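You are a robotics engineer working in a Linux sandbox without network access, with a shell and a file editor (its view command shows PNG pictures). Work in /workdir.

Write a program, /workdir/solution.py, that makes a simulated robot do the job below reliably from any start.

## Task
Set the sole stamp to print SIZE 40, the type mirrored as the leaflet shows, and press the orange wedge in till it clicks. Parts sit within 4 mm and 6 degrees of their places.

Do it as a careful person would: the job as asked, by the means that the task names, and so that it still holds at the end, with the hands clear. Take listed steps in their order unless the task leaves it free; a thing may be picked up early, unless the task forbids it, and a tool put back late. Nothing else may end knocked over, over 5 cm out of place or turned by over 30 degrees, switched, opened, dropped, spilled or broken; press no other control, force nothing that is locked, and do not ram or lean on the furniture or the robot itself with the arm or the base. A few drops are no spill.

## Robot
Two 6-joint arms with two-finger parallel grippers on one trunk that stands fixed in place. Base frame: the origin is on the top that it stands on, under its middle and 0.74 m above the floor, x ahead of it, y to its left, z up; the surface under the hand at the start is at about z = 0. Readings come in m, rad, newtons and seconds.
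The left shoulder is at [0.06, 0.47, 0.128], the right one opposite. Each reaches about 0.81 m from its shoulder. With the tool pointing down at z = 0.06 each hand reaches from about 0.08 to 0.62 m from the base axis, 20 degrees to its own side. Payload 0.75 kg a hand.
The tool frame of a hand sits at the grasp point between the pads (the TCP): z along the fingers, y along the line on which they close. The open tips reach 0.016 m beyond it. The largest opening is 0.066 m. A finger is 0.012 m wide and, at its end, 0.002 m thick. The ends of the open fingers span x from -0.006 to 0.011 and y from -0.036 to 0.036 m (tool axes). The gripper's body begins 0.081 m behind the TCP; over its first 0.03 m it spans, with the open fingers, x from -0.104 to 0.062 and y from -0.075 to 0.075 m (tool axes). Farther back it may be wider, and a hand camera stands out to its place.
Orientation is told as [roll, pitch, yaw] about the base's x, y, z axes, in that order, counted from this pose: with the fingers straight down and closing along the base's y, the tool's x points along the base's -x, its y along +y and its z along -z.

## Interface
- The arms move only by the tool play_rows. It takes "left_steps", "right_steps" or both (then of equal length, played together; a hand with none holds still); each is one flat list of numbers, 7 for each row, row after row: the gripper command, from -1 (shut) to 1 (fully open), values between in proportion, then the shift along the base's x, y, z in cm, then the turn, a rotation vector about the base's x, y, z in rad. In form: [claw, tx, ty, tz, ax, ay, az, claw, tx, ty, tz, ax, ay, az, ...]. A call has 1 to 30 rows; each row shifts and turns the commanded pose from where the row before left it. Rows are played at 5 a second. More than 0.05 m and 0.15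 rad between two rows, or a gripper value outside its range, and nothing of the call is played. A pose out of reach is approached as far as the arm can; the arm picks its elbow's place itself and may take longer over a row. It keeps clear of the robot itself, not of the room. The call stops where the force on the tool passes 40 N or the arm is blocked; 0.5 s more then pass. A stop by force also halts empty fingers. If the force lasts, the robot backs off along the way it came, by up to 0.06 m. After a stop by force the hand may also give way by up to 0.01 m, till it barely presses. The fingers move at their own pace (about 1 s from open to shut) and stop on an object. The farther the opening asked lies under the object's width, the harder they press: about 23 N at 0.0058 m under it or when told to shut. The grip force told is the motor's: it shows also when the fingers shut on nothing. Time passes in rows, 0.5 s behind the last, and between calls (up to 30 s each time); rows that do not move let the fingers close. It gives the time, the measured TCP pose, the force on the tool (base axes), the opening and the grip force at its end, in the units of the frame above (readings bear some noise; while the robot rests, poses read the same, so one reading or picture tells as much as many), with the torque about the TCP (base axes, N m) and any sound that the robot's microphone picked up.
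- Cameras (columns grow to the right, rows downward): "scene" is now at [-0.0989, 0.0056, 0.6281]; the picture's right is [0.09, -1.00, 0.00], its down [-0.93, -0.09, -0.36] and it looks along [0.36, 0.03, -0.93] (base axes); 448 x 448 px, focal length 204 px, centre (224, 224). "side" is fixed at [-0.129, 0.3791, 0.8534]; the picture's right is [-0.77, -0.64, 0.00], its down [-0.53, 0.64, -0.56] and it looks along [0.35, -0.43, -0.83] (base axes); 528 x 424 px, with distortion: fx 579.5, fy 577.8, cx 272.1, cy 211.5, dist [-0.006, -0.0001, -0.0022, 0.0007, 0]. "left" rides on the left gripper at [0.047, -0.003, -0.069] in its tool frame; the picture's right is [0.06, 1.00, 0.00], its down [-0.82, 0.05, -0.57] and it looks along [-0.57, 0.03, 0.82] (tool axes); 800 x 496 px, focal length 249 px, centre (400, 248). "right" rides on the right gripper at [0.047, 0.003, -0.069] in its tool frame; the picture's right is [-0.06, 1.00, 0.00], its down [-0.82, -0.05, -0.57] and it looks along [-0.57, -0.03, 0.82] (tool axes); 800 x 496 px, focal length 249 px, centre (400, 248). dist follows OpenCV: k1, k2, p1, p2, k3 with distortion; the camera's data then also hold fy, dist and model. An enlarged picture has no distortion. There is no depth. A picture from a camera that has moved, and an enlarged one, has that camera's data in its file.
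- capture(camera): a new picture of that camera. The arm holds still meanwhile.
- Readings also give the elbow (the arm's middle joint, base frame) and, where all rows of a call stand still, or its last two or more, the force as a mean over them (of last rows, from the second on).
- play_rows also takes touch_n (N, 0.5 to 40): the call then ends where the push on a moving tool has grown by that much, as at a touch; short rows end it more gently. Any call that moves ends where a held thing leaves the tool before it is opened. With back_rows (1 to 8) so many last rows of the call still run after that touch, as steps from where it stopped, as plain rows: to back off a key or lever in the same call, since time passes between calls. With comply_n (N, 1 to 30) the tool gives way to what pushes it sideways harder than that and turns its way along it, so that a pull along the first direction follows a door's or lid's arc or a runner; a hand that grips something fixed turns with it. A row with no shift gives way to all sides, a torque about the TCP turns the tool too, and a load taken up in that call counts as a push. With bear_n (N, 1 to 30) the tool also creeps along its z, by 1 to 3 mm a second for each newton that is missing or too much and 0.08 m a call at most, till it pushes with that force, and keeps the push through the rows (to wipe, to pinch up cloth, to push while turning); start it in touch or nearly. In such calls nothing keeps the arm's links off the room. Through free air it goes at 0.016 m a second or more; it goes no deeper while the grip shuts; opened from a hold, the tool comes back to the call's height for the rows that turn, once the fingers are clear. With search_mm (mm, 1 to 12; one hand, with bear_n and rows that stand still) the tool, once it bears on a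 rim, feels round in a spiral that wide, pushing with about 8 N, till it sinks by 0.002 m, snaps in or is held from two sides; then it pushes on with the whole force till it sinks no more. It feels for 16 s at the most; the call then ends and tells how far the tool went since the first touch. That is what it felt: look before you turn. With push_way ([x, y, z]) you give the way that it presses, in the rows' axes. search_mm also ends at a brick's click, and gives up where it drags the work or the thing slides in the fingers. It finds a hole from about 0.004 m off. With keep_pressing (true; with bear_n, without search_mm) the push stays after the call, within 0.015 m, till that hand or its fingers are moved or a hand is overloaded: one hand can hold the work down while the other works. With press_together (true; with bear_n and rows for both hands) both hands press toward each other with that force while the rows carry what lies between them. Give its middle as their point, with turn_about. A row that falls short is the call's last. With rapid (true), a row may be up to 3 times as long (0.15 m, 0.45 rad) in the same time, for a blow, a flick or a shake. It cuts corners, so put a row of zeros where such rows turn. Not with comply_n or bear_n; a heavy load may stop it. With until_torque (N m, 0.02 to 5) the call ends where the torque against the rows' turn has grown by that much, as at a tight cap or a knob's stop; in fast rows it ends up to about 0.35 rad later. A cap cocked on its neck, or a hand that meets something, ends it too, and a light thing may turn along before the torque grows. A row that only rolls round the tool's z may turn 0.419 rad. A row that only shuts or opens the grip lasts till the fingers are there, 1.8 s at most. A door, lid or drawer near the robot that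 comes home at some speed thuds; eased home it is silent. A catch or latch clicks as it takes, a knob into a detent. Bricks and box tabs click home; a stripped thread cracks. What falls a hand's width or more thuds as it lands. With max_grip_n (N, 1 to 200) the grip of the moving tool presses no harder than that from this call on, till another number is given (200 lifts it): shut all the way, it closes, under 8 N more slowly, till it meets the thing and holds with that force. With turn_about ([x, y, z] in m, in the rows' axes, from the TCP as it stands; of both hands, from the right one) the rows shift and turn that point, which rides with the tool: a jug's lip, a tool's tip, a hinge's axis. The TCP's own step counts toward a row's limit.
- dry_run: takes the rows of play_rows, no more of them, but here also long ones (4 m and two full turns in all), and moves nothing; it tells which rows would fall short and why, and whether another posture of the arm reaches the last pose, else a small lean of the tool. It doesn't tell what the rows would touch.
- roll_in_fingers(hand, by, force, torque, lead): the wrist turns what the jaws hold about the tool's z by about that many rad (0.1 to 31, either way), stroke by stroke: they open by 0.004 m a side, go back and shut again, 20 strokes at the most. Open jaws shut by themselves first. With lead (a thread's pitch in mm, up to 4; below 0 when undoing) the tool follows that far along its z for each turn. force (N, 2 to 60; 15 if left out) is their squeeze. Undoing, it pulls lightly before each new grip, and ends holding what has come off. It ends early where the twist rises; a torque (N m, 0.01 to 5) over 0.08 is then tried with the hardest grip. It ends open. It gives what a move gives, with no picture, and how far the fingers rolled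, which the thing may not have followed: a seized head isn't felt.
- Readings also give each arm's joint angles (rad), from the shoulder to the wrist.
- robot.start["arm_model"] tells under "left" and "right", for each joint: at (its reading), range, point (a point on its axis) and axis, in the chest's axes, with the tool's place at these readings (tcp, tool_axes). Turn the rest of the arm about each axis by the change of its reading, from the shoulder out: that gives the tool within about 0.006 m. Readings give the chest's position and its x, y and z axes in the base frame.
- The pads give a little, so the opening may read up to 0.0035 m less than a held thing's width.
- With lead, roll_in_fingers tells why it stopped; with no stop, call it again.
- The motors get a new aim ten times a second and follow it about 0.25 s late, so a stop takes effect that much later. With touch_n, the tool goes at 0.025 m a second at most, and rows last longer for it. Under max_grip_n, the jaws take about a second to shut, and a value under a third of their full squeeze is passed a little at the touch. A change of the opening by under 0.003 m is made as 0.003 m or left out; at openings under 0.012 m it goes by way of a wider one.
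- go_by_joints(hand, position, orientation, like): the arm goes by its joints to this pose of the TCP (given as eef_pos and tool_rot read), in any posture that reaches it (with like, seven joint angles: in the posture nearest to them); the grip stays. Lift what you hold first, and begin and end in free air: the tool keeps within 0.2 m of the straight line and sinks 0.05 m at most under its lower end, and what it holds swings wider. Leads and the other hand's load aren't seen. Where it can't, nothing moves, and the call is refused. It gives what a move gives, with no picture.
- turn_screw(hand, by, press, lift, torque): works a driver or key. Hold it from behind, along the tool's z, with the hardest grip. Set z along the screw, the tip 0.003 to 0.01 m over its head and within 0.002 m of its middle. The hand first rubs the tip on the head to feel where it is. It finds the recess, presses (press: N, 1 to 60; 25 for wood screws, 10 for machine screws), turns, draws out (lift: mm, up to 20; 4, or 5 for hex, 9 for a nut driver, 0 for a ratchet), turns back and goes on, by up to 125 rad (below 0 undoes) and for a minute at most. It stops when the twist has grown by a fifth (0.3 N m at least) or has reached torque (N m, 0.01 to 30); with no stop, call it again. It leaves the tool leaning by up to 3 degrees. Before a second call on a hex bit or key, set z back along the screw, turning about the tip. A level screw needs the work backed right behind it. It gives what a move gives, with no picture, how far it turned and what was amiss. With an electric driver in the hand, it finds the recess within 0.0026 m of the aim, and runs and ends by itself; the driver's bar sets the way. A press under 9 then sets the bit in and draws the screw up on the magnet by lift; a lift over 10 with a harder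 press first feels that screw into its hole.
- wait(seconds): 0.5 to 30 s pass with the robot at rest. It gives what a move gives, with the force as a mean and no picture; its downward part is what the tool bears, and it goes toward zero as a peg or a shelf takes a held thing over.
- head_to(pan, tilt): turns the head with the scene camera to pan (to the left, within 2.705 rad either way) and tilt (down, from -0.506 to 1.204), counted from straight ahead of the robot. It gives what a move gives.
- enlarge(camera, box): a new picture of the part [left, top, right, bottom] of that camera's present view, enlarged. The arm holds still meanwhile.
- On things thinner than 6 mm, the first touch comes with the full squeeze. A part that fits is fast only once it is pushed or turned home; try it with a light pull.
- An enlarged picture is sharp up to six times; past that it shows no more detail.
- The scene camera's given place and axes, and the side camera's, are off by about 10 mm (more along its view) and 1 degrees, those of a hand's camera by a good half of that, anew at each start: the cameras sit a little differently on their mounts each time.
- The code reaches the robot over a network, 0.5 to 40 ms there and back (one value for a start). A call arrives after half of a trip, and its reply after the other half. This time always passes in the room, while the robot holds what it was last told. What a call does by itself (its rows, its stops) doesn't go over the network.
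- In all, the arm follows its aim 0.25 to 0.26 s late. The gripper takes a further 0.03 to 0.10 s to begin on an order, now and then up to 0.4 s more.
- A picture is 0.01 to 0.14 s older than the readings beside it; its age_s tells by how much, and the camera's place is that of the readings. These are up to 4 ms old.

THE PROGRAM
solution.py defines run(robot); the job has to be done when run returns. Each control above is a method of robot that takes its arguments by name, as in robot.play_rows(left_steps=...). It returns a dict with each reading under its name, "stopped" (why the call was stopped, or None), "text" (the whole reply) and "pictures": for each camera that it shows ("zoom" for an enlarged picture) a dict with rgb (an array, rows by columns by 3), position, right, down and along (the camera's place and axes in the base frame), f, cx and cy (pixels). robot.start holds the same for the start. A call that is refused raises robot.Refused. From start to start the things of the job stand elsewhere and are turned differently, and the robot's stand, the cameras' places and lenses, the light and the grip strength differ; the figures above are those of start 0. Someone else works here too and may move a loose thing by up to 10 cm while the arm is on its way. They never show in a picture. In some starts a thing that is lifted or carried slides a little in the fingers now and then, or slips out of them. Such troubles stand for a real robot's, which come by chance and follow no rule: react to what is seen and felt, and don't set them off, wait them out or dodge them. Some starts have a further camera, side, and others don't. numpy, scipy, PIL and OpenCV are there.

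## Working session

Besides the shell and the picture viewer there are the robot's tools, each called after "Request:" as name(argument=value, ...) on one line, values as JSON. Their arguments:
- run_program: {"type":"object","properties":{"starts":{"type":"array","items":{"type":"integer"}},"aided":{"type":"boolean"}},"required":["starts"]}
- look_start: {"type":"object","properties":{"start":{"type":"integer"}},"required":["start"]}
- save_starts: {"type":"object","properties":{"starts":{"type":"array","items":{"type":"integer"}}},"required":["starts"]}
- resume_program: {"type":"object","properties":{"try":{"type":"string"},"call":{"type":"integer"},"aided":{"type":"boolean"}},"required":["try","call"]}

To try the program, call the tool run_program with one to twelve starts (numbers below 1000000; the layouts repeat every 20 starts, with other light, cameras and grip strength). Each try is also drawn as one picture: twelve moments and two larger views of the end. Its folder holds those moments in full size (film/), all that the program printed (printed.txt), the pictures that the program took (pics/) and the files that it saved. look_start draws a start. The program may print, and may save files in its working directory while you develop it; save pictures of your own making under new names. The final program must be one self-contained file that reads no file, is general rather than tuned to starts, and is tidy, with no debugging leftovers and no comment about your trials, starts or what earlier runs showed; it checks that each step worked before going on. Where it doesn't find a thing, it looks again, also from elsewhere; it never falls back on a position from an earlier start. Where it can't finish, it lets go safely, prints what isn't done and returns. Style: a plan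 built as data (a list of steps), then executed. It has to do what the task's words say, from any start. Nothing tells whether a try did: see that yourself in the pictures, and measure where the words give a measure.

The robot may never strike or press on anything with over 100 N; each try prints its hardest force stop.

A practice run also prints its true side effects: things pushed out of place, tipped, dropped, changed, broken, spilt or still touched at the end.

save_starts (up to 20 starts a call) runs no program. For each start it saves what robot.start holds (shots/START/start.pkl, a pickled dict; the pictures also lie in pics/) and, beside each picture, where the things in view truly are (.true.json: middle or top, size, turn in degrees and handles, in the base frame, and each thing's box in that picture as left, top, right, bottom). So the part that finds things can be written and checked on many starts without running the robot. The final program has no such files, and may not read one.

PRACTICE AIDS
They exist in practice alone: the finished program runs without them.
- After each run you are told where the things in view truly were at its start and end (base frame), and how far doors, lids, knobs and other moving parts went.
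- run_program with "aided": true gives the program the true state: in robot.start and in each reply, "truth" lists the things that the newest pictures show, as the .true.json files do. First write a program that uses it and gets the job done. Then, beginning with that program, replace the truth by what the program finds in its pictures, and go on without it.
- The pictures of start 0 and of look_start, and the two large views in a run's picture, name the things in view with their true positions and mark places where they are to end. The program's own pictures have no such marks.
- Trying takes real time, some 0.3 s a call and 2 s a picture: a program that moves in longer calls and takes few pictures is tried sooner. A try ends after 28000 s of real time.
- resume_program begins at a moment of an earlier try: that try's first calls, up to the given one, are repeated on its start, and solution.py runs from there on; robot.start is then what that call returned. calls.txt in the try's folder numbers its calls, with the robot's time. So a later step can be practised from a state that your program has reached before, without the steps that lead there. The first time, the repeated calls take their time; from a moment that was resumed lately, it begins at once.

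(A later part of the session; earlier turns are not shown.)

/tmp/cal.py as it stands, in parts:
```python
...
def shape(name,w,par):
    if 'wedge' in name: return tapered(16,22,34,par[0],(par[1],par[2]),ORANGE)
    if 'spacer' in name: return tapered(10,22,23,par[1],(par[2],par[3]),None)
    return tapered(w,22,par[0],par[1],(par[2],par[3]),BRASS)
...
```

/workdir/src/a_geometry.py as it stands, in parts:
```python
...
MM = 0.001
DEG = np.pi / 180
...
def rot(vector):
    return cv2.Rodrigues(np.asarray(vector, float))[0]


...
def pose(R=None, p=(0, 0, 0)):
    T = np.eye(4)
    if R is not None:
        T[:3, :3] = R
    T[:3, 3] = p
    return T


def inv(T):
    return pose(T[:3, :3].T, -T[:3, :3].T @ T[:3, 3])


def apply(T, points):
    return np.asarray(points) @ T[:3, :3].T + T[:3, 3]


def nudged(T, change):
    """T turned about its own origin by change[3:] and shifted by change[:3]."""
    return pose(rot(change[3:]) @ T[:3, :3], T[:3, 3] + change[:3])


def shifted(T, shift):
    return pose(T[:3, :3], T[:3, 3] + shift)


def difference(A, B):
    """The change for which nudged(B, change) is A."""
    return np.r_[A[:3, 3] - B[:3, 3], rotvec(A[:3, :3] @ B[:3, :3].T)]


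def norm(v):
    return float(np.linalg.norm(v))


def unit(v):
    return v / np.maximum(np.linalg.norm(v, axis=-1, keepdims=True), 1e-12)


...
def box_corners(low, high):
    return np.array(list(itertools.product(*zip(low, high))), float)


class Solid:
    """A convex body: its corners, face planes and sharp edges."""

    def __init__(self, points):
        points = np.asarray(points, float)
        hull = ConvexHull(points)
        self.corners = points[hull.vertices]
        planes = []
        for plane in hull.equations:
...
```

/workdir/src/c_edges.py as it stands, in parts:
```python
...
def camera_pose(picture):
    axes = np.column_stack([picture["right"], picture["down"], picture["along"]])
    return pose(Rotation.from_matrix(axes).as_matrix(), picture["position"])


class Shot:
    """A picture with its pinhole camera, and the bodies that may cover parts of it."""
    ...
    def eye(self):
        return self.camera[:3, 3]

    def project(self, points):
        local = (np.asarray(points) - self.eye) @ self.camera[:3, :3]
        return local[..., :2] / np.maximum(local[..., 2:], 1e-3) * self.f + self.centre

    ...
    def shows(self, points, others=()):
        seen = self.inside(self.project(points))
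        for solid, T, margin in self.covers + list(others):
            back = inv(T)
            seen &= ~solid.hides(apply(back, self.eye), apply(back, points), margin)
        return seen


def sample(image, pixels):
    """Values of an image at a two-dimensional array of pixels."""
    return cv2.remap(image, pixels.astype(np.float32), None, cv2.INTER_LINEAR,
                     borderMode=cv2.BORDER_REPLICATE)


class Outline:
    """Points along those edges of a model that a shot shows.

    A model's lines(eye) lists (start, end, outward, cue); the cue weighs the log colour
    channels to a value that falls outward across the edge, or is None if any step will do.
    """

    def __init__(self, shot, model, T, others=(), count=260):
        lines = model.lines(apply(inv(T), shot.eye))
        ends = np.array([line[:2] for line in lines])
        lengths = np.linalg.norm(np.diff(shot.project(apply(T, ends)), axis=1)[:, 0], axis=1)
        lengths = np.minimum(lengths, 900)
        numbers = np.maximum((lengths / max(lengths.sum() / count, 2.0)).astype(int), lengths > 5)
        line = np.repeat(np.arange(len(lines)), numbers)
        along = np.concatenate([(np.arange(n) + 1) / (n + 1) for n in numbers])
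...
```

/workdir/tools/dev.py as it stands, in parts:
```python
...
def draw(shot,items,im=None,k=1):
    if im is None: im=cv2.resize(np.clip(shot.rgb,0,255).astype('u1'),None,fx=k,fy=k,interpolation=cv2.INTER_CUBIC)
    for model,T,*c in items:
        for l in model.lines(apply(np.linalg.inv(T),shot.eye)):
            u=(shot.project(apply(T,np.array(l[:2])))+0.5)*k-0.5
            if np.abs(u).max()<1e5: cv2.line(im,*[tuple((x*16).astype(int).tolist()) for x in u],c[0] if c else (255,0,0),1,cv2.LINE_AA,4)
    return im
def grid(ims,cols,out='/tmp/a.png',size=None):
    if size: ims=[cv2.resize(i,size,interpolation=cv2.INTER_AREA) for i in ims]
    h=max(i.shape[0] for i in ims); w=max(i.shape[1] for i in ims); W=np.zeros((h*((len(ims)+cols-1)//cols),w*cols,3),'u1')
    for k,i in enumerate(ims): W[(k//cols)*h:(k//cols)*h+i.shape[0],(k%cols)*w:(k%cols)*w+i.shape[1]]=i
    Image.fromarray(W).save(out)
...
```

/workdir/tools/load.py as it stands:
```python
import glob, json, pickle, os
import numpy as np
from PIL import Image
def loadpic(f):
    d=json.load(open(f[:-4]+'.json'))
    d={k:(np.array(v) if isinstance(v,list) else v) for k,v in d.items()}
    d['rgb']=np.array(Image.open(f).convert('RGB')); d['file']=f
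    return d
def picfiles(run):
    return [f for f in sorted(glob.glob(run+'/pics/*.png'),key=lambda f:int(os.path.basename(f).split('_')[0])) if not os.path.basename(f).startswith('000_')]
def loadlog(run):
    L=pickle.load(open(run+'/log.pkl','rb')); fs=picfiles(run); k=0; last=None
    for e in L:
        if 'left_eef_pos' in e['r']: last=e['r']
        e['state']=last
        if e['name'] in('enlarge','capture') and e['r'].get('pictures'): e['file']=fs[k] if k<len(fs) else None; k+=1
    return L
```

View /tmp/a.png

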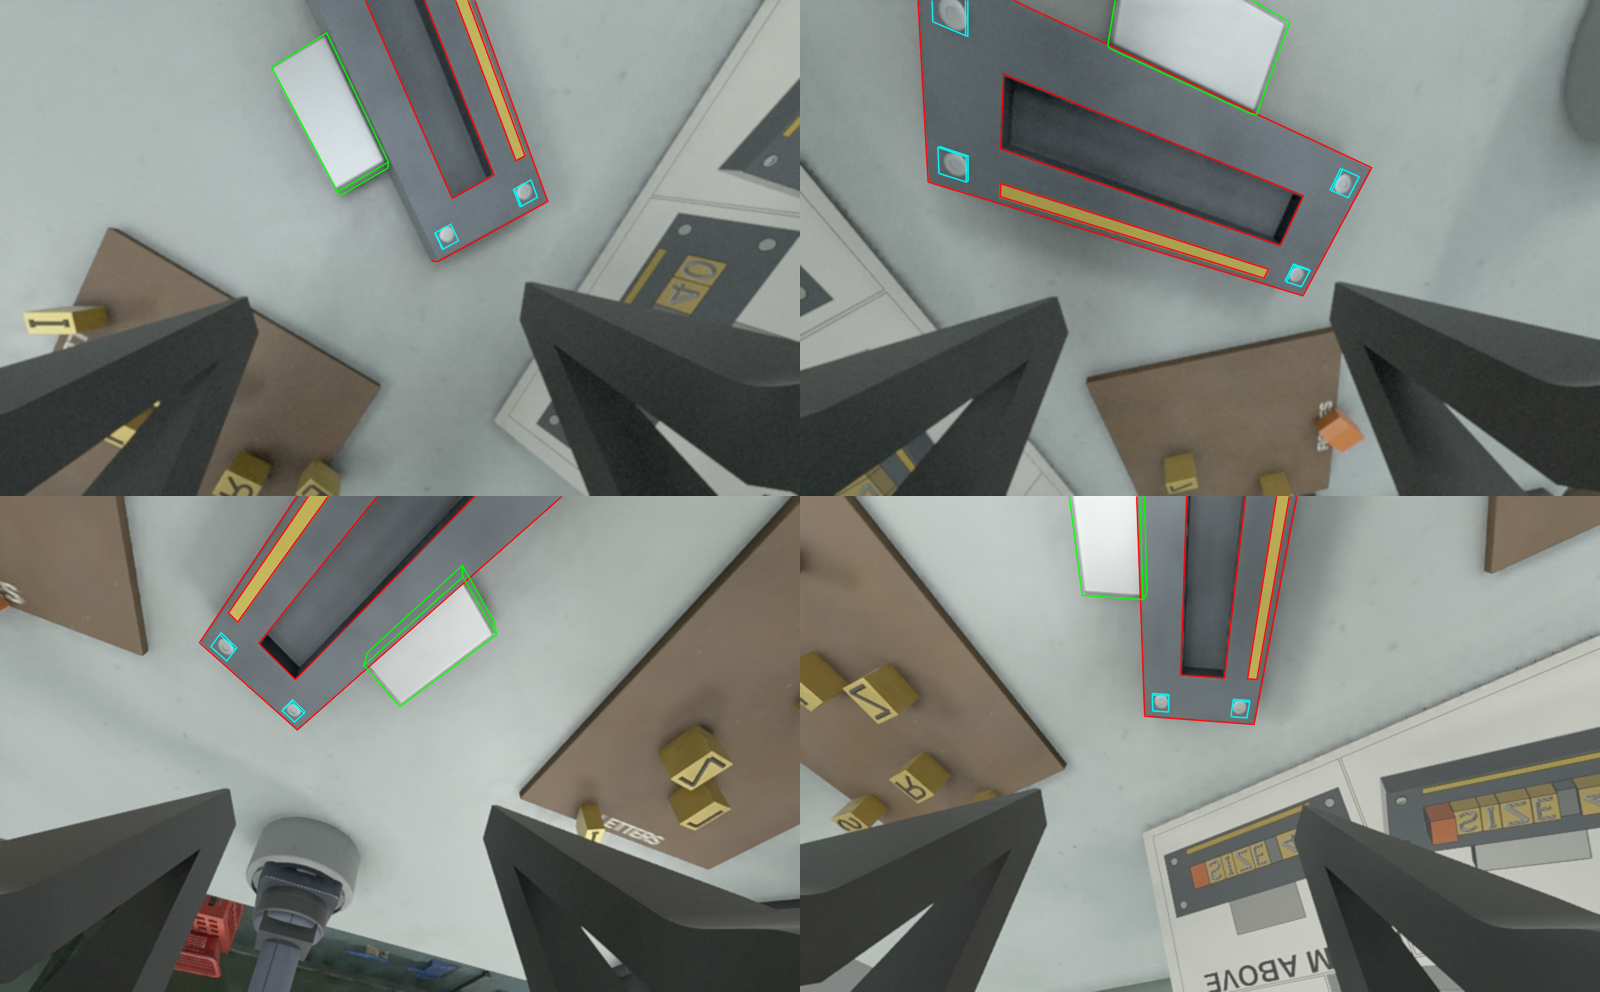

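```bash
cd /workdir; python3 - <<'E'
s=open('src/a_geometry.py').read()
old=s[s.index('class Solid:'):]
new='''def directions(vectors):
    """The distinct lines along which these vectors run."""
    kept = []
    for way in unit(vectors):
        if all(abs(way @ other) < 0.9999 for other in kept):
            kept.append(way)
    return np.array(kept)


class Solid:
    """A convex body: its corners, face planes and sharp edges."""

    def __init__(self, points):
        points = np.asarray(points, float)
        hull = ConvexHull(points)
        self.corners = points[hull.vertices]
        self.low, self.high = self.corners.min(axis=0), self.corners.max(axis=0)
        planes = []
        for plane in hull.equations:
            if not any(plane[:3] @ other[:3] > 0.9999 for other in planes):
                planes.append(plane)
        self.planes = np.array(planes)
        on = np.abs(self.heights(self.corners)) < 2e-5
        edges, faces = [], []
        for i, j in itertools.combinations(range(len(self.corners)), 2):
            shared = np.flatnonzero(on[i] & on[j])
            if len(shared) == 2:
                edges.append(self.corners[[i, j]])
                faces.append(shared)
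        self.edges, self.edge_faces = np.array(edges), np.array(faces)
        self.normals = directions(self.planes[:, :3])
        self.ways = directions(self.edges[:, 1] - self.edges[:, 0])

    def heights(self, points):
        return points @ self.planes[:, :3].T + self.planes[:, 3]

    def hides(self, eye, points, margin=0.0):
        """Which points the body, grown by margin, covers as seen from eye."""
        start = self.heights(eye) - margin
        slope = self.heights(points) - margin - start
        with np.errstate(divide="ignore", invalid="ignore"):
            cross = -start / slope
        enter = np.where(slope < 0, cross, -np.inf).max(axis=1)
        leave = np.where(slope >= 0, cross, np.inf).min(axis=1)
        return np.maximum(enter, 0) < np.minimum(leave, 1)


def block(low, high):
    """A box between two corners that are given in mm."""
    return Solid(box_corners(low, high) * MM)


class Placed:
    """A solid at a pose, or swept from there to a second one, that wants a margin round it."""

    def __init__(self, solid, T, margin=0.0, until=None):
        self.corners = apply(T, solid.corners)
        self.normals, self.ways = solid.normals @ T[:3, :3].T, solid.ways @ T[:3, :3].T
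        if until is not None:
            way = unit(until[:3, 3] - T[:3, 3])
            self.corners = np.vstack([self.corners, apply(until, solid.corners)])
            self.normals = np.vstack([self.normals, np.cross(self.ways, way)])
            self.ways = np.vstack([self.ways, way])
        self.margin = margin
        self.low, self.high = self.corners.min(axis=0) - margin, self.corners.max(axis=0) + margin

    def gap(self, other):
        """The widest gap along any separating axis, less both margins."""
        across = np.cross(self.ways[:, None], other.ways[None]).reshape(-1, 3)
        axes = np.vstack([self.normals, other.normals, across])
        axes = unit(axes[np.einsum("ij,ij->i", axes, axes) > 1e-4])
        mine, theirs = self.corners @ axes.T, other.corners @ axes.T
        apart = np.maximum(mine.min(axis=0) - theirs.max(axis=0), theirs.min(axis=0) - mine.max(axis=0))
        return apart.max() - self.margin - other.margin


class Obstacles:
    def __init__(self, bodies):
        self.bodies = list(bodies)
        self.low = np.array([body.low for body in self.bodies])
        self.high = np.array([body.high for body in self.bodies])

    def clearance(self, movers, enough=12 * MM):
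        """The least gap between the movers and the obstacles; any value below zero means a clash."""
        least = enough
        for mover in movers:
            bounds = np.maximum(self.low - mover.high, mover.low - self.high).max(axis=1)
            for k in np.argsort(bounds):
                if bounds[k] >= least or least < 0:
                    break
                least = min(least, mover.gap(self.bodies[k]))
        return least
'''
open('src/a_geometry.py','w').write(s.replace(old,new))
E
cat > src/b_models.py <<'E'


# ---------------------------------------------------------------- the things of the job
# A model's lines(eye) lists (start, end, outward, cue). The cue weighs the log colour channels
# to a value that falls outward across the edge; it is None where any step will do.

DARK, LIGHT = np.full(3, -0.5), np.full(3, 0.5)
BRASS, ORANGE, BROWN = np.array([-0.5, 1.9, -1.4]), np.array([1.2, -1.2, 0]), np.array([0.8, 0, -0.8])


def rectangle(low, high, height, cue=None):
    """The four edges of a level rectangle."""
    (x0, y0), (x1, y1) = low, high
    corners = np.array([(x0, y0, height), (x1, y0, height), (x1, y1, height), (x0, y1, height)])
    return [(corners[k], corners[(k + 1) % 4], way, cue) for k, way in enumerate((-Y, X, Y, -X))]


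def segment_distance(points, starts, ends):
    """Distances (points, segments) in any number of dimensions."""
    way, offset = ends - starts, points[:, None] - starts
    along = np.clip(np.sum(offset * way, axis=2) / np.maximum(np.sum(way * way, axis=1), 1e-12), 0, 1)
    return np.linalg.norm(offset - along[..., None] * way, axis=2)


class Body(Solid):
    """A convex thing of one colour."""

    def __init__(self, points, cue):
        super().__init__(points)
        self.cue = cue

    def lines(self, eye):
        middles = self.edges.mean(axis=1)
        normals = self.planes[self.edge_faces, :3]
        facing = np.einsum("efc,ec->ef", normals, unit(eye - middles))
        lines = []
        for ends, middle, pair, (one, other) in zip(self.edges, middles, normals, facing):
            if one * other <= 0:
                lines.append((*ends, pair.sum(axis=0), self.cue))
            elif min(one, other) > 0.12 and pair[0] @ pair[1] < 0.5:
                lines.append((*ends, middle, None))
        return lines


class Part(Body):
    """A block about its middle: x runs along the row and z from its tapered foot to its face.

    Sizes are in mm; strokes are the centre lines of the raised glyph, as seen from above.
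    """

    STROKE = 1.2 * MM

    def __init__(self, name, width, strokes=(), two_way=False, height=26, taper=2, inset=(1.4, 1.4),
                 cue=BRASS):
        half = np.array([width, 22, height]) / 2
        foot = box_corners(-half + (*inset, 0), half * (1, 1, -1) - (*inset, 0))
        super().__init__(np.vstack([box_corners(-half + taper * Z, half), foot]) * MM, cue)
        self.name, self.two_way, self.size = name, two_way, 2 * half * MM
        self.bounds = block(-half, half)
        pieces = []
        for stroke in strokes:
            for start, end in itertools.pairwise(np.array([(x, y, half[2] + 0.5) for x, y in stroke])):
                pieces += itertools.pairwise(np.linspace(start, end, int(norm(end - start) / 4) + 2))
        self.strokes = np.array(pieces).reshape(-1, 2, 3) * MM

    def lines(self, eye):
        lines = super().lines(eye)
        sight = unit(eye - self.high * Z)
        if len(self.strokes) and sight[2] > 0.35:
            flat = self.strokes - (self.strokes @ sight)[..., None] * sight
            beside = unit(np.cross(flat[:, 1] - flat[:, 0], sight)) * self.STROKE
            for side in (beside, -beside):
                nearest = segment_distance(flat.mean(axis=1) + side, flat[:, 0], flat[:, 1]).min(axis=1)
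                free = nearest > 0.95 * self.STROKE
                lines += [(*(ends + way), way, DARK) for ends, way in zip(self.strokes[free], side[free])]
        return lines


def half_turned(points):
    """A stroke that goes on as its own image after half a turn."""
    return points + [(-x, -y) for x, y in points[::-1]]


OVAL = [(4.3 * np.sin(a), 7.9 * np.cos(a)) for a in np.linspace(0, 2 * np.pi, 15)]
PARTS = {part.name: part for part in (
    Part("0", 15, [OVAL], True),
    Part("4", 19, [[(-3.5, -8), (-3.5, 8), (6.7, -3.1), (-6.7, -3.1)]]),
    Part("E", 14, [[(-4.1, 8), (4, 8), (4, -8), (-4.1, -8)], [(-2.5, 0), (4, 0)]]),
    Part("Z", 17, [half_turned([(5.6, 8), (-5.6, 8)])], True),
    Part("I", 11, [[(0, 8), (0, -8)], [(-2, 8), (2, 8)], [(-2, -8), (2, -8)]], True),
    Part("S", 16, [half_turned([(-4.2, 5.7), (-2.5, 7.4), (0, 8), (2.6, 7.4), (4.5, 5.4), (4.6, 2.8),
                                (2.2, 0.5)])], True),
    Part("7", 12, [[(3.1, 8), (-3.1, 8), (0.8, -8)]]),
    Part("L", 13, [[(3.7, 8), (3.7, -8), (-3.7, -8)]]),
    Part("R", 18, [[(6.2, -8), (6.2, 8), (0, 8), (-3.2, 7.2), (-5.1, 5.2), (-5.1, 2.8), (-3.2, 0.8),
                    (0, 0), (6.2, 0)], [(0, 0), (-6, -8)]]),
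    Part("3", 20, [[(6.4, 5.9), (3.5, 7.5), (0, 7.9), (-3.7, 7.1), (-6, 5.1), (-6.1, 3), (-3.8, 0.8),
                    (0.7, 0), (-4, -0.9), (-6.3, -3), (-6.2, -5.2), (-3.7, -7.2), (0, -7.9),
                    (3.6, -7.5), (6.7, -5.9)]]),
    Part("spacer", 10, two_way=True, height=23, cue=None),
    Part("wedge", 16, two_way=True, height=34, taper=11, inset=(3.2, 1.2), cue=ORANGE),
)}
ROW = ("0", "4", "spacer", "E", "Z", "I", "S", "wedge")


class Holder:
    """The origin lies in the middle of the slot's mouth; the row runs along x and reads upright to y."""

    height = 26 * MM
    slot = np.array([60.7, 11.75, 13.0]) * MM
    strip = np.array([(-60, -29), (60, -24)]) * MM
    body = Body(box_corners((-85, -32, -26), (85, 32, 0)) * MM, DARK)
    tab = block((-30, 32, -24), (30, 62, -8))
    solids = [block((-85, -32, -26), (85, -11.75, 0)), block((-85, 11.75, -26), (85, 32, 0)),
              block((-85, -12, -26), (-60.7, 12, 0)), block((60.7, -12, -26), (85, 12, 0)),
              block((-61, -12, -26), (61, 12, -13)), tab,
              *(block((x - 4.5, y - 4.5, 0), (x + 4.5, y + 4.5, 2)) for x in (-76, 76) for y in (-22.5, 22.5))]

    def lines(self, eye):
        lines = [line for line in self.body.lines(eye)
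                 if not (eye[1] > 0 and max(line[0][2], line[1][2]) < -0.01 and min(line[0][1], line[1][1]) > 0)]
        lines += rectangle(*self.strip, 0.5 * MM, 0.5 * BRASS)
        for start, end, way, _ in rectangle(-self.slot[:2], self.slot[:2], 0):
            lines.append((start, end, way, DARK if unit(eye - start) @ way < -0.05 else None))
        return lines


class Board(Body):
    """The origin lies in the middle of its top."""

    height = 8 * MM

    def __init__(self):
        super().__init__(box_corners((-90, -85, -8), (90, 85, 0)) * MM, BROWN)
        self.solids = [self]


class Leaflet:
    """A sheet that leans back toward y from its foot, in the middle of which the origin lies."""

    height = 0.0
    half_width, top = 0.21, np.array([0, 0.193, 0.265])
    solids = [Solid([(x, y, z) for x in (-0.21, 0.21) for y, z in ((0, 0), (0.193, 0), (0.193, 0.265))])]


class Fingers:
    """The tips of both fingers at one opening, in the tool frame."""

    def __init__(self, gap):
        self.edges = []
        for side in (1, -1):
            near, far = (np.array([x, side * (gap / 2 / MM - 0.15), 15.9]) for x in (9, -1))
            outer = near + (0, side * 1.57, 0)
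            for start, end, outward in ((near, outer, (1, 0, 1)), (near, far, (0, -side, 1)),
                                        (far, far + (-10.8, side * 3, -30), (-1, -0.3 * side, 0)),
                                        (outer, outer + (4.4, side * 9.85, -22), (1, side, 1))):
                self.edges.append((start * MM, end * MM, np.array(outward, float), DARK))

    def lines(self, eye):
        return self.edges


def finger(side):
    tip = box_corners((-1, 0, 16), (9, 1.7, 16))
    root = box_corners((-28, 0, -60), (24, 36, -60))
    return Solid(np.vstack([tip, root]) * (1, side, 1) * MM)


HOLDER, BOARD, LEAFLET = Holder(), Board(), Leaflet()
TABLE = block((-2000, -2000, -100), (2000, 2000, 0))
TRUNK = [block((-55, -55, 0), (55, 55, 50)),
         Solid(np.vstack([box_corners((-30, -30, 0), (30, 30, 0)),
                          box_corners((-150, -60, 650), (-40, 60, 650))]) * MM)]
FINGERS = {side: finger(side) for side in (1, -1)}
FINGERTIP, TIP_HALF_WIDTH = np.array([4, 0, 16]) * MM, 5 * MM
HAND_BODY = [block((-30, -75, -111), (30, 75, -60)), block((0, -30, -125), (62, 30, -68)),
             block((-104, -40, -160), (0, 40, -105)), block((-40, -45, -235), (40, 45, -105))]
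FOREARM = block((-35, -35, 0), (35, 35, 300))
E
cat > src/d_arm.py <<'E'


# ---------------------------------------------------------------- the arms

class Trouble(Exception):
    """Something did not go as expected; the step that meets it looks again and tries anew."""


def turn(axis, a):
    """A rotation about the y (1) or z (2) axis."""
    c, s = np.cos(a), np.sin(a)
    return np.array([[c, 0, s], [0, 1, 0], [-s, 0, c]] if axis == 1 else [[c, -s, 0], [s, c, 0], [0, 0, 1]])


FINGERS_DOWN = np.diag([-1.0, 1.0, -1.0])


class Linkage:
    """The geometry of one arm, with the errors of its joint readings and of its camera's mount.

    The joints are: base, shoulder, elbow, forearm roll, wrist pitch, tool roll.
    """

    UPPER_ARM, FOREARM, HAND = np.array([0.05955, 0, 0.3]), 0.3, 0.1997
    LOW = np.array([-2.9, -1.7, 0.55, -2.2, 0.25, -3.0])
    HIGH = np.array([2.9, 1.17, 2.9, 2.2, 2.14, 3.0])
    ERROR_SPREAD = np.r_[0.012, 0.012, 0.012, 0.04, 0.04, 0.04, 0.012, 0.012, [0.006] * 3, [0.012] * 3]

    def __init__(self, shoulder):
        self.shoulder = shoulder
        self.errors = np.zeros(len(self.ERROR_SPREAD))
        self.nominal_mount = np.eye(4)

    def frames(self, q):
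        """The poses of the forearm, from the elbow on, and of the tool."""
        upper = turn(2, q[0]) @ turn(1, q[1])
        fore = upper @ turn(1, q[2])
        hand = fore @ turn(2, q[3]) @ turn(1, q[4]) @ turn(2, q[5])
        elbow = self.shoulder + upper @ self.UPPER_ARM
        return pose(fore, elbow), pose(hand, elbow + fore[:, 2] * self.FOREARM + hand[:, 2] * self.HAND)

    def nominal_joints(self, T):
        wrist = T[:3, 3] - T[:3, 2] * self.HAND - self.shoulder
        length, crank = norm(self.UPPER_ARM), np.arctan2(self.UPPER_ARM[0], self.UPPER_ARM[2])
        cosine = (wrist @ wrist - length ** 2 - self.FOREARM ** 2) / (2 * length * self.FOREARM)
        bend = np.arccos(np.clip(cosine, -1, 1))
        base = np.arctan2(wrist[1], wrist[0])
        lift = (np.arctan2(np.hypot(*wrist[:2]), wrist[2]) - crank
                - np.arctan2(self.FOREARM * np.sin(bend), length + self.FOREARM * np.cos(bend)))
        M = (turn(2, base) @ turn(1, lift + bend + crank)).T @ T[:3, :3]
        return np.array([base, lift, bend + crank, np.arctan2(M[1, 2], M[0, 2]),
                         np.arccos(np.clip(M[2, 2], -1, 1)), np.arctan2(M[2, 1], -M[2, 0])])

    def levers(self, q):
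        """How far out the weight hangs from the shoulder and from the elbow."""
        fore = self.FOREARM * np.sin(q[1] + q[2])
        return np.array([1.23 * (turn(1, q[1]) @ self.UPPER_ARM)[0] + fore, fore])

    def misreading(self, q, errors):
        return errors[:6] + np.r_[0, errors[6:8] * self.levers(q), 0, 0, 0]

    def tool(self, q, errors=None):
        """Where the tool truly is when the joints read q."""
        return self.frames(q + self.misreading(q, self.errors if errors is None else errors))[1]

    def mount(self, errors=None):
        return nudged(self.nominal_mount, (self.errors if errors is None else errors)[8:])

    def joints(self, T, spare=0.0):
        """The readings at which the tool truly is at T, or None if that is not within reach."""
        q = self.nominal_joints(T)
        q = q - self.misreading(q, self.errors)
        return q if np.all(q > self.LOW + spare) and np.all(q < self.HIGH - spare) else None


def hand_solids(T, gap):
    """The fingers and the body of a hand as (solid, pose, margin)."""
    fingers = [(solid, shifted(T, T[:3, 1] * side * gap / 2), 0.0) for side, solid in FINGERS.items()]
    return fingers + [(solid, T, 4 * MM) for solid in HAND_BODY]


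class Arm(Linkage):
    """Moves one arm, leading each joint's aim by its sag and its friction, and takes its pictures."""

    WIDEST = 66 * MM
    SLACK = np.array([4.7, 11.0, 8.0, 1.5, 3.0, 6.5]) * 1e-3
    STILL = np.array([0.8, 1.2, 1.2, 2.5, 2.5, 3.0]) * 1e-3
    SCATTER = np.array([1.2, 2.5, 3.0, 2.0, 5.0, 2.0]) * 1e-3

    def __init__(self, robot, side):
        start = robot.start
        super().__init__(np.array(start["chest position"]) + start["arm_model"][side]["point"][1])
        self.robot, self.side = robot, side
        self.read(start)
        self.nominal_mount = inv(self.frames(self.q)[1]) @ camera_pose(start["pictures"][side])
        self.opening = self.WIDEST
        self.aim = self.frames(self.q)[1]
        self.lag = np.column_stack([-self.sag(self.q), self.SLACK])
        self.lag_variance = np.array([np.diag([0.01, 0.3 * slack]) ** 2 for slack in self.SLACK])

    def read(self, reply):
        R = Rotation.from_euler("xyz", reply[self.side + "_tool_rot"]).as_matrix() @ FINGERS_DOWN
        self.q = self.nominal_joints(pose(R, reply[self.side + "_eef_pos"]))
        self.gap = reply[self.side + "_finger_gap"]
        self.reply = reply

    @property
    def T(self):
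        return self.tool(self.q)

    def sag(self, q):
        return np.r_[0, (-0.043, -0.022) * self.levers(q), 0, 0, 0]

    def play(self, aims, **options):
        """Command these tool poses, one to a row."""
        for first in range(0, len(aims), 30):
            rows = []
            for aim in aims[first:first + 30]:
                step = difference(aim, self.aim)
                rows += [2 * self.opening / self.WIDEST - 1, *(100 * step[:3]), *step[3:]]
                self.aim = aim
            self.read(self.robot.play_rows(**{self.side + "_steps": [float(v) for v in rows]}, **options))
            if self.reply["stopped"]:
                self.forget_aim()
                raise Trouble(f"the {self.side} arm stopped: {self.reply['stopped']}")

    def forget_aim(self):
        """After a stop the commanded pose is known only to lie near the one that is read."""
        self.aim = self.frames(self.q + self.sag(self.q))[1]
        self.lag[:, 0] = 0
        self.lag_variance[:, 0, 0] += 0.02 ** 2

    def follow(self, path, free=True):
        """Go through these joint readings; in free air, learn from the end how the joints lag."""
        start, reached, heading, aims = self.q, self.q, np.zeros(6), []
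        for q in path:
            moves = np.abs(q - reached) > np.where(heading * (q - reached) > 0, 0, self.STILL)
            heading = np.where(moves, np.sign(q - reached), heading)
            reached = np.where(moves, q, reached)
            aims.append(reached + self.sag(q) + self.lag[:, 0] + self.lag[:, 1] * heading)
        self.play([self.frames(aim)[1] for aim in aims])
        if free:
            self.learn(aims[-1] - self.sag(self.q) - self.q, heading, self.q - start)

    def learn(self, lags, heading, moved):
        """A Kalman step for each joint: it lags by a bias plus its slack in the way that it went."""
        self.lag_variance[:, 0, 0] += (0.012 * min(norm(moved), 1)) ** 2 + 0.0005 ** 2
        for j, (lag, P) in enumerate(zip(self.lag, self.lag_variance)):
            H = np.array([1, heading[j]])
            surprise = lags[j] - H @ lag
            if heading[j] and (moved[j] * heading[j] > 2 * self.STILL[j] or surprise * heading[j] > 0):
                gain = P @ H / (H @ P @ H + self.SCATTER[j] ** 2)
                lag += gain * surprise
                P -= np.outer(gain, H @ P)
        self.lag[:, 1] = np.clip(self.lag[:, 1], 0.3 * self.SLACK, 2.2 * self.SLACK)

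    def sweep_to(self, goal):
        """The joint readings, row by row, of an eased move straight through joint space."""
        for count in range(2, 120):
            ease = np.linspace(0, 1, count + 1)
            ease -= 0.1 * np.sin(2 * np.pi * ease)
            path = [self.q + (goal - self.q) * share for share in ease]
            steps = np.array([difference(b, a) for a, b in itertools.pairwise(map(self.tool, path))])
            if np.linalg.norm(steps[:, :3], axis=1).max() < 0.03 and np.linalg.norm(steps[:, 3:], axis=1).max() < 0.11:
                break
        return path[1:]

    def glide(self, goal, step=6 * MM, free=True):
        """Move the tool along a straight line."""
        start = self.T
        change = difference(goal, start)
        count = int(max(norm(change[:3]) / step, norm(change[3:]) / 0.06)) + 1
        path = [self.joints(nudged(start, change * (k + 1) / count), -0.04) for k in range(count)]
        if any(q is None for q in path):
            raise Trouble(f"the {self.side} arm cannot reach along its way")
        self.follow(path + path[-1:], free)

    def open_to(self, opening):
        self.opening = min(opening, self.WIDEST)
        self.play([self.aim] * 2)

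    def look(self, point=None, zoom=1.0):
        """A picture of the hand's camera, enlarged round a point, with the fingers as its covers."""
        camera = self.T @ self.mount()
        covers = [(solid, T, 1 * MM) for solid, T, _ in hand_solids(self.T, self.gap)[:2]]
        if point is None:
            return Shot(self.robot.capture(camera=self.side)["pictures"][self.side], camera, covers)
        return enlarged(self.robot, self.side, self.robot.start["pictures"][self.side], camera, point, zoom, covers)
E
python3 - <<'E'
s=open('/workdir/src/c_edges.py').read()
s=s.replace('''def sample(image, pixels):''','''def enlarged(robot, name, lens, camera, point, zoom, covers=()):
    """An enlarged shot round a point; lens is any whole picture of that camera."""
    local = apply(inv(camera), point)
    size = np.array(np.shape(lens["rgb"])[1::-1])
    half = size / (2 * zoom)
    middle = np.clip(local[:2] / local[2] * lens["f"] + (lens["cx"], lens["cy"]), half, size - half)
    reply = robot.enlarge(camera=name, box=[float(v) for v in (*(middle - half), *(middle + half))])
    return Shot(reply["pictures"]["zoom"], camera, covers)


def sample(image, pixels):''')
s=s.replace('''    """Points along those edges of a model that a shot shows.

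    A model's lines(eye) lists (start, end, outward, cue); the cue weighs the log colour
    channels to a value that falls outward across the edge, or is None if any step will do.
    """
''','''    """Points along those edges of a model that a shot shows."""
''')
open('/workdir/src/c_edges.py','w').write(s)
E
cat > exp/rec.py <<'E'


import pickle as _pickle
class Recorder:
    def __init__(s,robot):
        s._r=robot; s.start=robot.start; s.Refused=robot.Refused; s.log=[]; s.tag=None; s._add('start',{},robot.start)
    def _add(s,name,kw,r):
        d={k:v for k,v in r.items() if k!='pictures'}
        d['pictures']={c:{k:v for k,v in p.items() if k!='rgb'} for c,p in r.get('pictures',{}).items()}
        s.log.append(dict(n=len(s.log),name=name,kw=kw,r=d,tag=s.tag))
    def __getattr__(s,name):
        f=getattr(s._r,name)
        def call(**kw):
            r=f(**kw); s._add(name,kw,r); return r
        return call
    def save(s,**extra):
        _pickle.dump(s.log,open('log.pkl','wb'))
        if extra: _pickle.dump(extra,open('extra.pkl','wb'))
E
cat > exp/e3.py <<'E'
def run(robot):
    robot=Recorder(robot); rng=np.random.default_rng(1); rec=[]
    np.set_printoptions(precision=1,suppress=True,linewidth=200)
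    try:
        L,R=Arm(robot,'left'),Arm(robot,'right')
        L.follow(L.sweep_to(L.joints(pose(FINGERS_DOWN,(0.22,0.42,0.28)))))
        a=R
        for k,(p,yaw) in enumerate((((0.25,0.0,0.09),0.3),((0.3,-0.3,0.09),2.0),((0.33,0.03,0.09),-1.0))):
            T0=pose(rot(Z*yaw)@FINGERS_DOWN,p)
            a.follow(a.sweep_to(a.joints(T0))); print('arrive',1000*difference(a.T,T0))
            if k==0:
                for i in range(4): a.read(robot.wait(seconds=0.5)); print('wait',1000*(a.q-a.joints(T0)))
                for i in range(5): a.play([a.aim]); print('zero',1000*(a.q-a.joints(T0)))
                for i in range(3): a.play([a.aim]*4); print('zero4',1000*(a.q-a.joints(T0)))
            for n in range(10):
                T=nudged(T0,np.r_[rng.normal(0,2.5*MM,3),rng.normal(0,0.015,3)]); errs=[]
                for i in range(3):
                    a.glide(T); errs.append(difference(a.T,T)); rec.append((k,n,i,a.q,a.joints(T),a.lag.copy()))
                Td=shifted(T,-0.015*Z); a.glide(Td,step=4*MM); errs.append(difference(a.T,Td)); rec.append((k,n,3,a.q,a.joints(Td),a.lag.copy()))
                a.glide(T0)
                print(k,n,*[1000*e[:3] for e in errs],1000*errs[-1][3:])
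            print('lag',1000*a.lag.T)
        # side views of the right gripper from the left hand
        a.follow(a.sweep_to(a.joints(pose(FINGERS_DOWN,(0.24,-0.1,0.07)))))
        T=pose(rot(X*-50*DEG)@rot(Z*-90*DEG)@FINGERS_DOWN,(0.22,0.17,0.16))
        for yaw in (90,-90):
            T=pose(rot(X*-50*DEG)@rot(Z*yaw*DEG)@FINGERS_DOWN,(0.22,0.17,0.16))
            q=L.joints(T); print(yaw,q, T[:3,0])
            if q is not None and T[2,0]<0: L.follow(L.sweep_to(q)); break
        views=[]
        for yaw in (0,90,180):
            a.follow(a.sweep_to(a.joints(pose(rot(Z*yaw*DEG)@FINGERS_DOWN,(0.24,-0.1,0.07)))))
            s=L.look(a.T[:3,3]+0.09*Z,1.4); views.append((s.camera,a.T,a.gap))
    finally:
        robot.save(rec=rec,views=locals().get('views'))
E
cat src/*.py exp/rec.py exp/e3.py > solution.py; python3 -c "
exec(open('/workdir/solution.py').read())"
```

```text
(no output)
```

Request:
run_program(starts=[0])

```text
start 0: the program ran to its end; ended at 227 s after 175 calls; force stops 0; side effects: none; picture: runs/007_start0/film.png
truly, at the start (base frame, m): type holder middle [0.247, 0.021, 0.014], turned -174.0 degrees; letter z type middle [0.318, -0.286, 0.021], turned -66.0 degrees; letter s type middle [0.232, -0.171, 0.021], turned -139.0 degrees; letter e type middle [0.269, -0.257, 0.021], turned -38.0 degrees; letter i type middle [0.273, -0.114, 0.006], turned -82.0 degrees; figure four type middle [0.272, 0.352, 0.013], turned -26.0 degrees; figure nought type middle [0.317, 0.337, 0.008], turned 158.0 degrees; type spacer middle [0.238, 0.239, 0.02], turned -95.0 degrees; lock wedge middle [0.313, 0.164, 0.016], turned -11.0 degrees; figure seven type middle [0.277, 0.22, 0.021], turned -90.0 degrees; letter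 r type middle [0.277, -0.22, 0.021], turned -90.0 degrees; figure three type middle [0.205, 0.274, 0.021], turned -90.0 degrees; figure board middle [0.235, 0.22, 0.004], turned -90.0 degrees; letter l type middle [0.205, -0.22, 0.021], turned -90.0 degrees; letter board middle [0.235, -0.22, 0.004], turned -90.0 degrees; stamp leaflet middle [0.499, 0.051, 0.133], turned -81.0 degrees
truly, at the end (base frame, m): type holder middle [0.247, 0.021, 0.014], turned -174.0 degrees; letter z type middle [0.318, -0.286, 0.021], turned -66.0 degrees; letter s type middle [0.232, -0.171, 0.021], turned -139.0 degrees; letter e type middle [0.269, -0.257, 0.021], turned -38.0 degrees; letter i type middle [0.273, -0.114, 0.006], turned -82.0 degrees; figure four type middle [0.272, 0.352, 0.013], turned -26.0 degrees; figure nought type middle [0.317, 0.337, 0.008], turned 158.0 degrees; type spacer middle [0.238, 0.239, 0.02], turned -95.0 degrees; lock wedge middle [0.313, 0.164, 0.016], turned -11.0 degrees; letter l type middle [0.205, -0.22, 0.021], turned -90.0 degrees; letter r type middle [0.277, -0.22, 0.021], turned -90.0 degrees; letter board middle [0.235, -0.22, 0.004], turned -90.0 degrees; figure seven type middle [0.277, 0.22, 0.021], turned -90.0 degrees; figure board middle [0.235, 0.22, 0.004], turned -90.0 degrees; figure three type middle [0.205, 0.274, 0.021], turned -90.0 degrees; stamp leaflet middle [0.499, 0.051, 0.133], turned -81.0 degrees
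  0.9] [-0.9  0.9  1.3] [-0.2 -2.1 -1.3] [ 0.8 -0.2  0.9] [-3.4  0.1  0.2]
0 7 [1.4 0.5 0.5] [ 0.5 -0.2  0.7] [0.1 0.2 0. ] [-0.5 -0.1  0.2] [ 3.  -1.3  0.6]
0 8 [-1.8 -0.5 -0.7] [-1.2  0.7 -0.4] [ 0.6 -0.  -0.2] [-0.3 -0.   0.8] [0.9 2.3 0.6]
0 9 [0.4 0.6 0.3] [ 0.3 -0.6  0.6] [0.1 1.1 0.5] [-1.   0.7  0.2] [ 3.1  2.8 -0.3]
lag [[  3.6  33.2 -24.5  -6.7  13.3   3.7]
 [  5.8  13.7   9.    1.4   2.7   5.1]]
arrive [  2.7   1.7   7.2 -15.7  39.    2. ]
1 0 [-2.6 -0.2  0.5] [-0.5 -1.2 -4. ] [-0.  -0.2  2. ] [-1.8 -0.9 -1.8] [-1.7  8.5 -5.2]
1 1 [-1.8 -0.3 -1.9] [ 0.2 -0.3  2.3] [ 0.  -0.2  0.1] [-0.6 -0.6 -2.3] [-4.3  4.5  1.6]
1 2 [-0.2  0.   0.7] [-0.3  0.5 -1. ] [ 0.  -0.3  1.7] [-1.2 -0.7 -2.4] [-3.9  6.1  3.2]
1 3 [ 0.1 -0.3  0.8] [-0.1 -0.8 -2.7] [0.3 0.6 1.3] [-2.1 -0.4 -1.8] [-3.1  7.9  4. ]
1 4 [ 0.3  0.3 -1.8] [-0.7 -0.5  0.6] [-0.7 -0.1 -0.8] [-1.3 -0.6 -0.4] [-0.1  3.2 -0. ]
1 5 [ 0.   0.6 -2.1] [1.  0.9 0.4] [ 0.1 -0.2  0.1] [-0.7 -0.3 -0.6] [ 0.2  5.4 -4.2]
1 6 [-0.6  0.1 -0.4] [0.5 0.4 2.4] [-0.2 -0.3 -1.1] [-0.2 -0.7 -1.5] [-3.   0.8 -3.9]
1 7 [-0.2 -0.6  1.4] [-0.2 -0.1 -1.9] [0.6 0.1 1.4] [ 0.   0.9 -1.2] [-3.5  3.2  5.7]
1 8 [-0.1  0.5 -1.4] [-0.5 -0.7  0.9] [-0.4 -0.6 -1.3] [-1.5  0.5  0.5] [ 3.2  3.2 -1.8]
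1 9 [0.8 0.8 1.4] [-1.6 -0.3 -0.9] [-0.6  0.1 -1.6] [-0.1 -0.2 -1.5] [-6.1  3.8  0. ]
lag [[ 14.1  13.5  22.7 -17.3 -56.6  23.4]
 [  6.1  10.9   8.    1.5   2.4   5. ]]
arrive [ -2.1   5.2  -2.6  14.5 -48.9  -8.7]
2 0 [1.9 1.1 0.6] [-1.6  1.6  0.6] [0.4 0.9 1.4] [0.7 2.2 4.7] [11.2 -5.3 -3.9]
2 1 [0.1 0.7 1.3] [-0.2  0.2 -1.4] [-0.6 -0.3 -0.3] [ 0.2  0.1 -0.7] [ 1.7 -2.2  3. ]
2 2 [ 0.4 -0.4 -2.8] [ 0.9  0.3 -2. ] [ 0.2  0.  -0.1] [-0.3 -0.1 -3.5] [-0.8 -0.1  0.2]
2 3 [ 1.2  0.1 -2.3] [-0.9  0.7 -1.4] [-1.1  0.2 -1. ] [-0.2  0.4  2.5] [3.4 0.4 0.7]
2 4 [-1.1  0.4 -0.9] [-0.5  0.7 -2.6] [-0.5  0.9 -0.4] [-0.5 -0.3  1.6] [-0.5 -0.5 -1.6]
2 5 [0.1 1.6 3.3] [-1.1 -0.9 -1.1] [ 0.1  0.6 -0.5] [-0.5  0.6 -0.5] [2.6 2.3 3.6]
2 6 [0.7 0.2 2.4] [0.7 0.1 1.5] [-0.8 -1.5 -5.9] [0.  0.2 3.6] [ 0.5 -1.3 -3.4]
2 7 [ 0.6 -0.1  2.6] [ 0.5 -0.3 -2.3] [1.2 0.2 2.4] [ 0.9 -0.1  2.6] [-0.1 -4.2 -1. ]
2 8 [-0.2  0.  -1.9] [2.4 1.4 4.3] [-1.4 -1.3 -1.3] [-2.2 -1.1 -1.8] [-4.3  4.7 -2.6]
2 9 [-0.4 -0.8  0.9] [ 0.3  0.3 -0.1] [-0.4  0.4  0.6] [-0.1  0.5 -2.9] [-0.4  1.4 -2.9]
lag [[ -8.7  28.8 -20.   18.    6.1 -11. ]
 [  6.   11.6   8.    1.5   2.4   5. ]]
90 [-0.7 -0.4  2.4 -1.1  0.7 -1.6] [-0.  -0.6  0.8]
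-90 [-0.7 -0.4  2.4 -1.1  0.7  1.5] [-0.   0.6 -0.8]
```

```bash
cd /workdir; head -22 runs/007_start0/printed.txt; ls runs/007_start0/pics; python3 - <<'E'
import pickle,numpy as np
np.set_printoptions(precision=1,suppress=True,linewidth=200)
L=pickle.load(open('/workdir/runs/007_start0/log.pkl','rb'))
print([round(e['r'].get('clock',-1),1) for e in L[:24]])
E
```

```text
arrive [-0.4 -4.8 -2.  -4.   6.1  2. ]
wait [ -4.2 -10.7  26.9   4.2 -10.2  -7.1]
wait [ -4.3 -12.2  29.5   4.2 -11.3  -7.2]
wait [ -4.3 -11.4  29.2   4.3 -10.4  -7.2]
wait [ -4.1 -11.4  29.8   4.3 -11.   -8. ]
zero [ -3.4 -11.7  31.4   4.3 -12.3  -7.3]
zero [ -3.2 -11.7  32.    4.4 -12.9  -7.1]
zero [ -3.1 -12.1  33.1   4.4 -13.6  -7. ]
zero [ -2.9 -12.1  33.7   4.4 -14.2  -6.8]
zero [ -3.  -10.   29.5   3.8  -9.9  -7.8]
zero4 [ -3.  -10.   30.1   4.6  -9.9  -8. ]
zero4 [ -2.8  -9.9  31.    4.6 -10.9  -7.8]
zero4 [ -3.   -9.6  31.1   4.6 -11.3  -8. ]
0 0 [-1.6 -1.  -1.2] [-0.5  0.5  0.2] [1.2 0.4 0.3] [-0.1 -0.1 -0.8] [-1.4 -0.2 -2.5]
0 1 [-0.5  2.3  2.4] [-0.3  1.1  0.4] [-1.6 -0.7 -0.4] [-0.5  0.4  0.3] [ 1.6 -2.7 -1.2]
0 2 [-0.2 -0.4  1.7] [-1.  -0.8  0.1] [0.2 0.3 0.2] [-0.1  0.6  0. ] [-0.4  2.   1.4]
0 3 [-0.7 -0.8 -0.8] [-0.2  0.2 -0.4] [-0.1  0.3 -0. ] [ 0.6 -0.1 -1.4] [ 3.1 -2.9  0.8]
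0 4 [0.6 1.  0.6] [-0.1  0.5  0.1] [-0.6  0.3  0. ] [-0.1  0.1  0.1] [ 1.3 -0.6  3.7]
0 5 [ 0.4 -0.  -0.1] [-1.1 -0.3 -1.2] [ 0.3 -0.1 -0.2] [-0.4  0.1 -0.4] [ 4.  -3.  -0.9]
0 6 [-0.7  2.1  0.9] [-0.9  0.9  1.3] [-0.2 -2.1 -1.3] [ 0.8 -0.2  0.9] [-3.4  0.1  0.2]
0 7 [1.4 0.5 0.5] [ 0.5 -0.2  0.7] [0.1 0.2 0. ] [-0.5 -0.1  0.2] [ 3.  -1.3  0.6]
0 8 [-1.8 -0.5 -0.7] [-1.2  0.7 -0.4] [ 0.6 -0.  -0.2] [-0.3 -0.   0.8] [0.9 2.3 0.6]
000_left.json
000_left.png
000_right.json
000_right.png
000_scene.json
000_scene.png
000_side.json
000_side.png
202_zoom.json
202_zoom.png
204_zoom.json
204_zoom.png
207_zoom.json
207_zoom.png
[0.0, 3.2, 6.0, 7.0, 8.0, 9.0, 10.0, 10.7, 11.4, 12.1, 12.9, 13.6, 14.9, 16.2, 17.5, 18.6, 19.5, 20.4, 21.9, 23.3, 24.2, 25.1, 26.0, 27.5]
```

```bash
cd /workdir; python3 - <<'E'
exec(open('/workdir/tools/dev.py').read())
X_=pickle.load(open('runs/007_start0/extra.pkl','rb')); fs=picfiles('runs/007_start0'); ims=[]
for (C,T,g),f in zip(X_['views'],fs):
    sh=Shot(loadpic(f),C); sh.rgb=255*(sh.rgb/255)**0.5
    ims.append(draw(sh,[(Body(s.corners,None),Tt) for s,Tt,m in hand_solids(T,g)]))
grid(ims,2)
E
```

```text
(no output)
```

View /tmp/a.png

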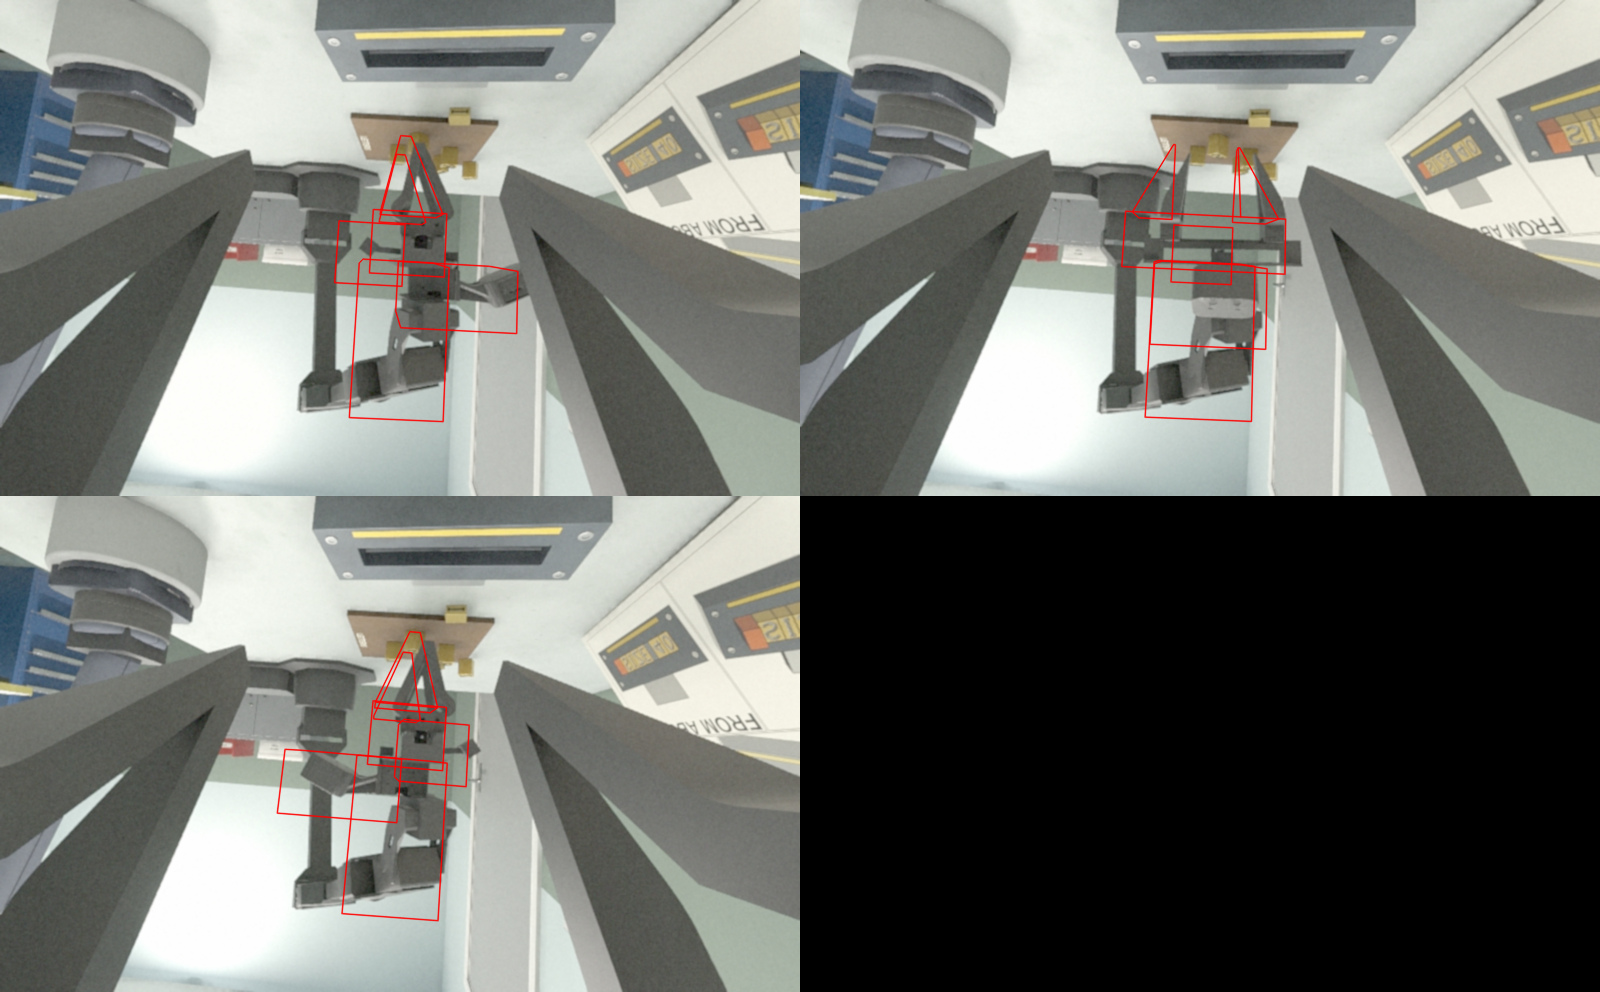

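```bash
cd /workdir; python3 - <<'E'
exec(open('/workdir/tools/dev.py').read())
X_=pickle.load(open('runs/007_start0/extra.pkl','rb')); fs=picfiles('runs/007_start0'); ims=[]
R=Linkage(np.array([0.06,-0.47,0.128])); R.errors[:6]=np.array([-8.44,5.39,2.39,38.32,-7.3,-43.86])*1e-3
Lk=Linkage(np.array([0.06,0.47,0.128])); Lk.errors[:6]=np.array([9.17,5.02,-5.65,16.84,37.41,48.73])*1e-3; Lk.errors[8:]=np.array([1.53,3.17,3.5,8.65,-0.09,-2.66])*1e-3
L=loadlog('runs/007_start0'); st=L[0]['r']
def rd(r,s): return pose(Rotation.from_euler("xyz", r[s + "_tool_rot"]).as_matrix() @ FINGERS_DOWN,r[s+'_eef_pos'])
Lk.nominal_mount=inv(rd(st,'left'))@camera_pose(st['pictures']['left'])
for k,((C,T,g),f) in enumerate(zip(X_['views'],fs)):
    C=Lk.tool(Lk.nominal_joints(C@inv(Lk.nominal_mount)))@Lk.mount(); T=R.tool(R.nominal_joints(T))
    sh=Shot(loadpic(f),C); sh.rgb=255*(sh.rgb/255)**0.5
    u,v=np.meshgrid(np.arange(-120,100,0.4),np.arange(-180,30,0.4))
    P=np.stack([u,0*u,v] if k!=1 else [0*u,u,v],-1)*MM
    im=np.clip(sample(sh.rgb,sh.project(apply(T,P))),0,255).astype('u1')
    for a in range(-120,100,20): im[:,int((a+120)/0.4)]=(0,120,255) if a else (255,0,0)
    for a in range(-180,30,20): im[int((a+180)/0.4)]=(0,120,255) if a else (255,0,0)
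    ims.append(im)
grid(ims,3)
E
```

```text
(no output)
```

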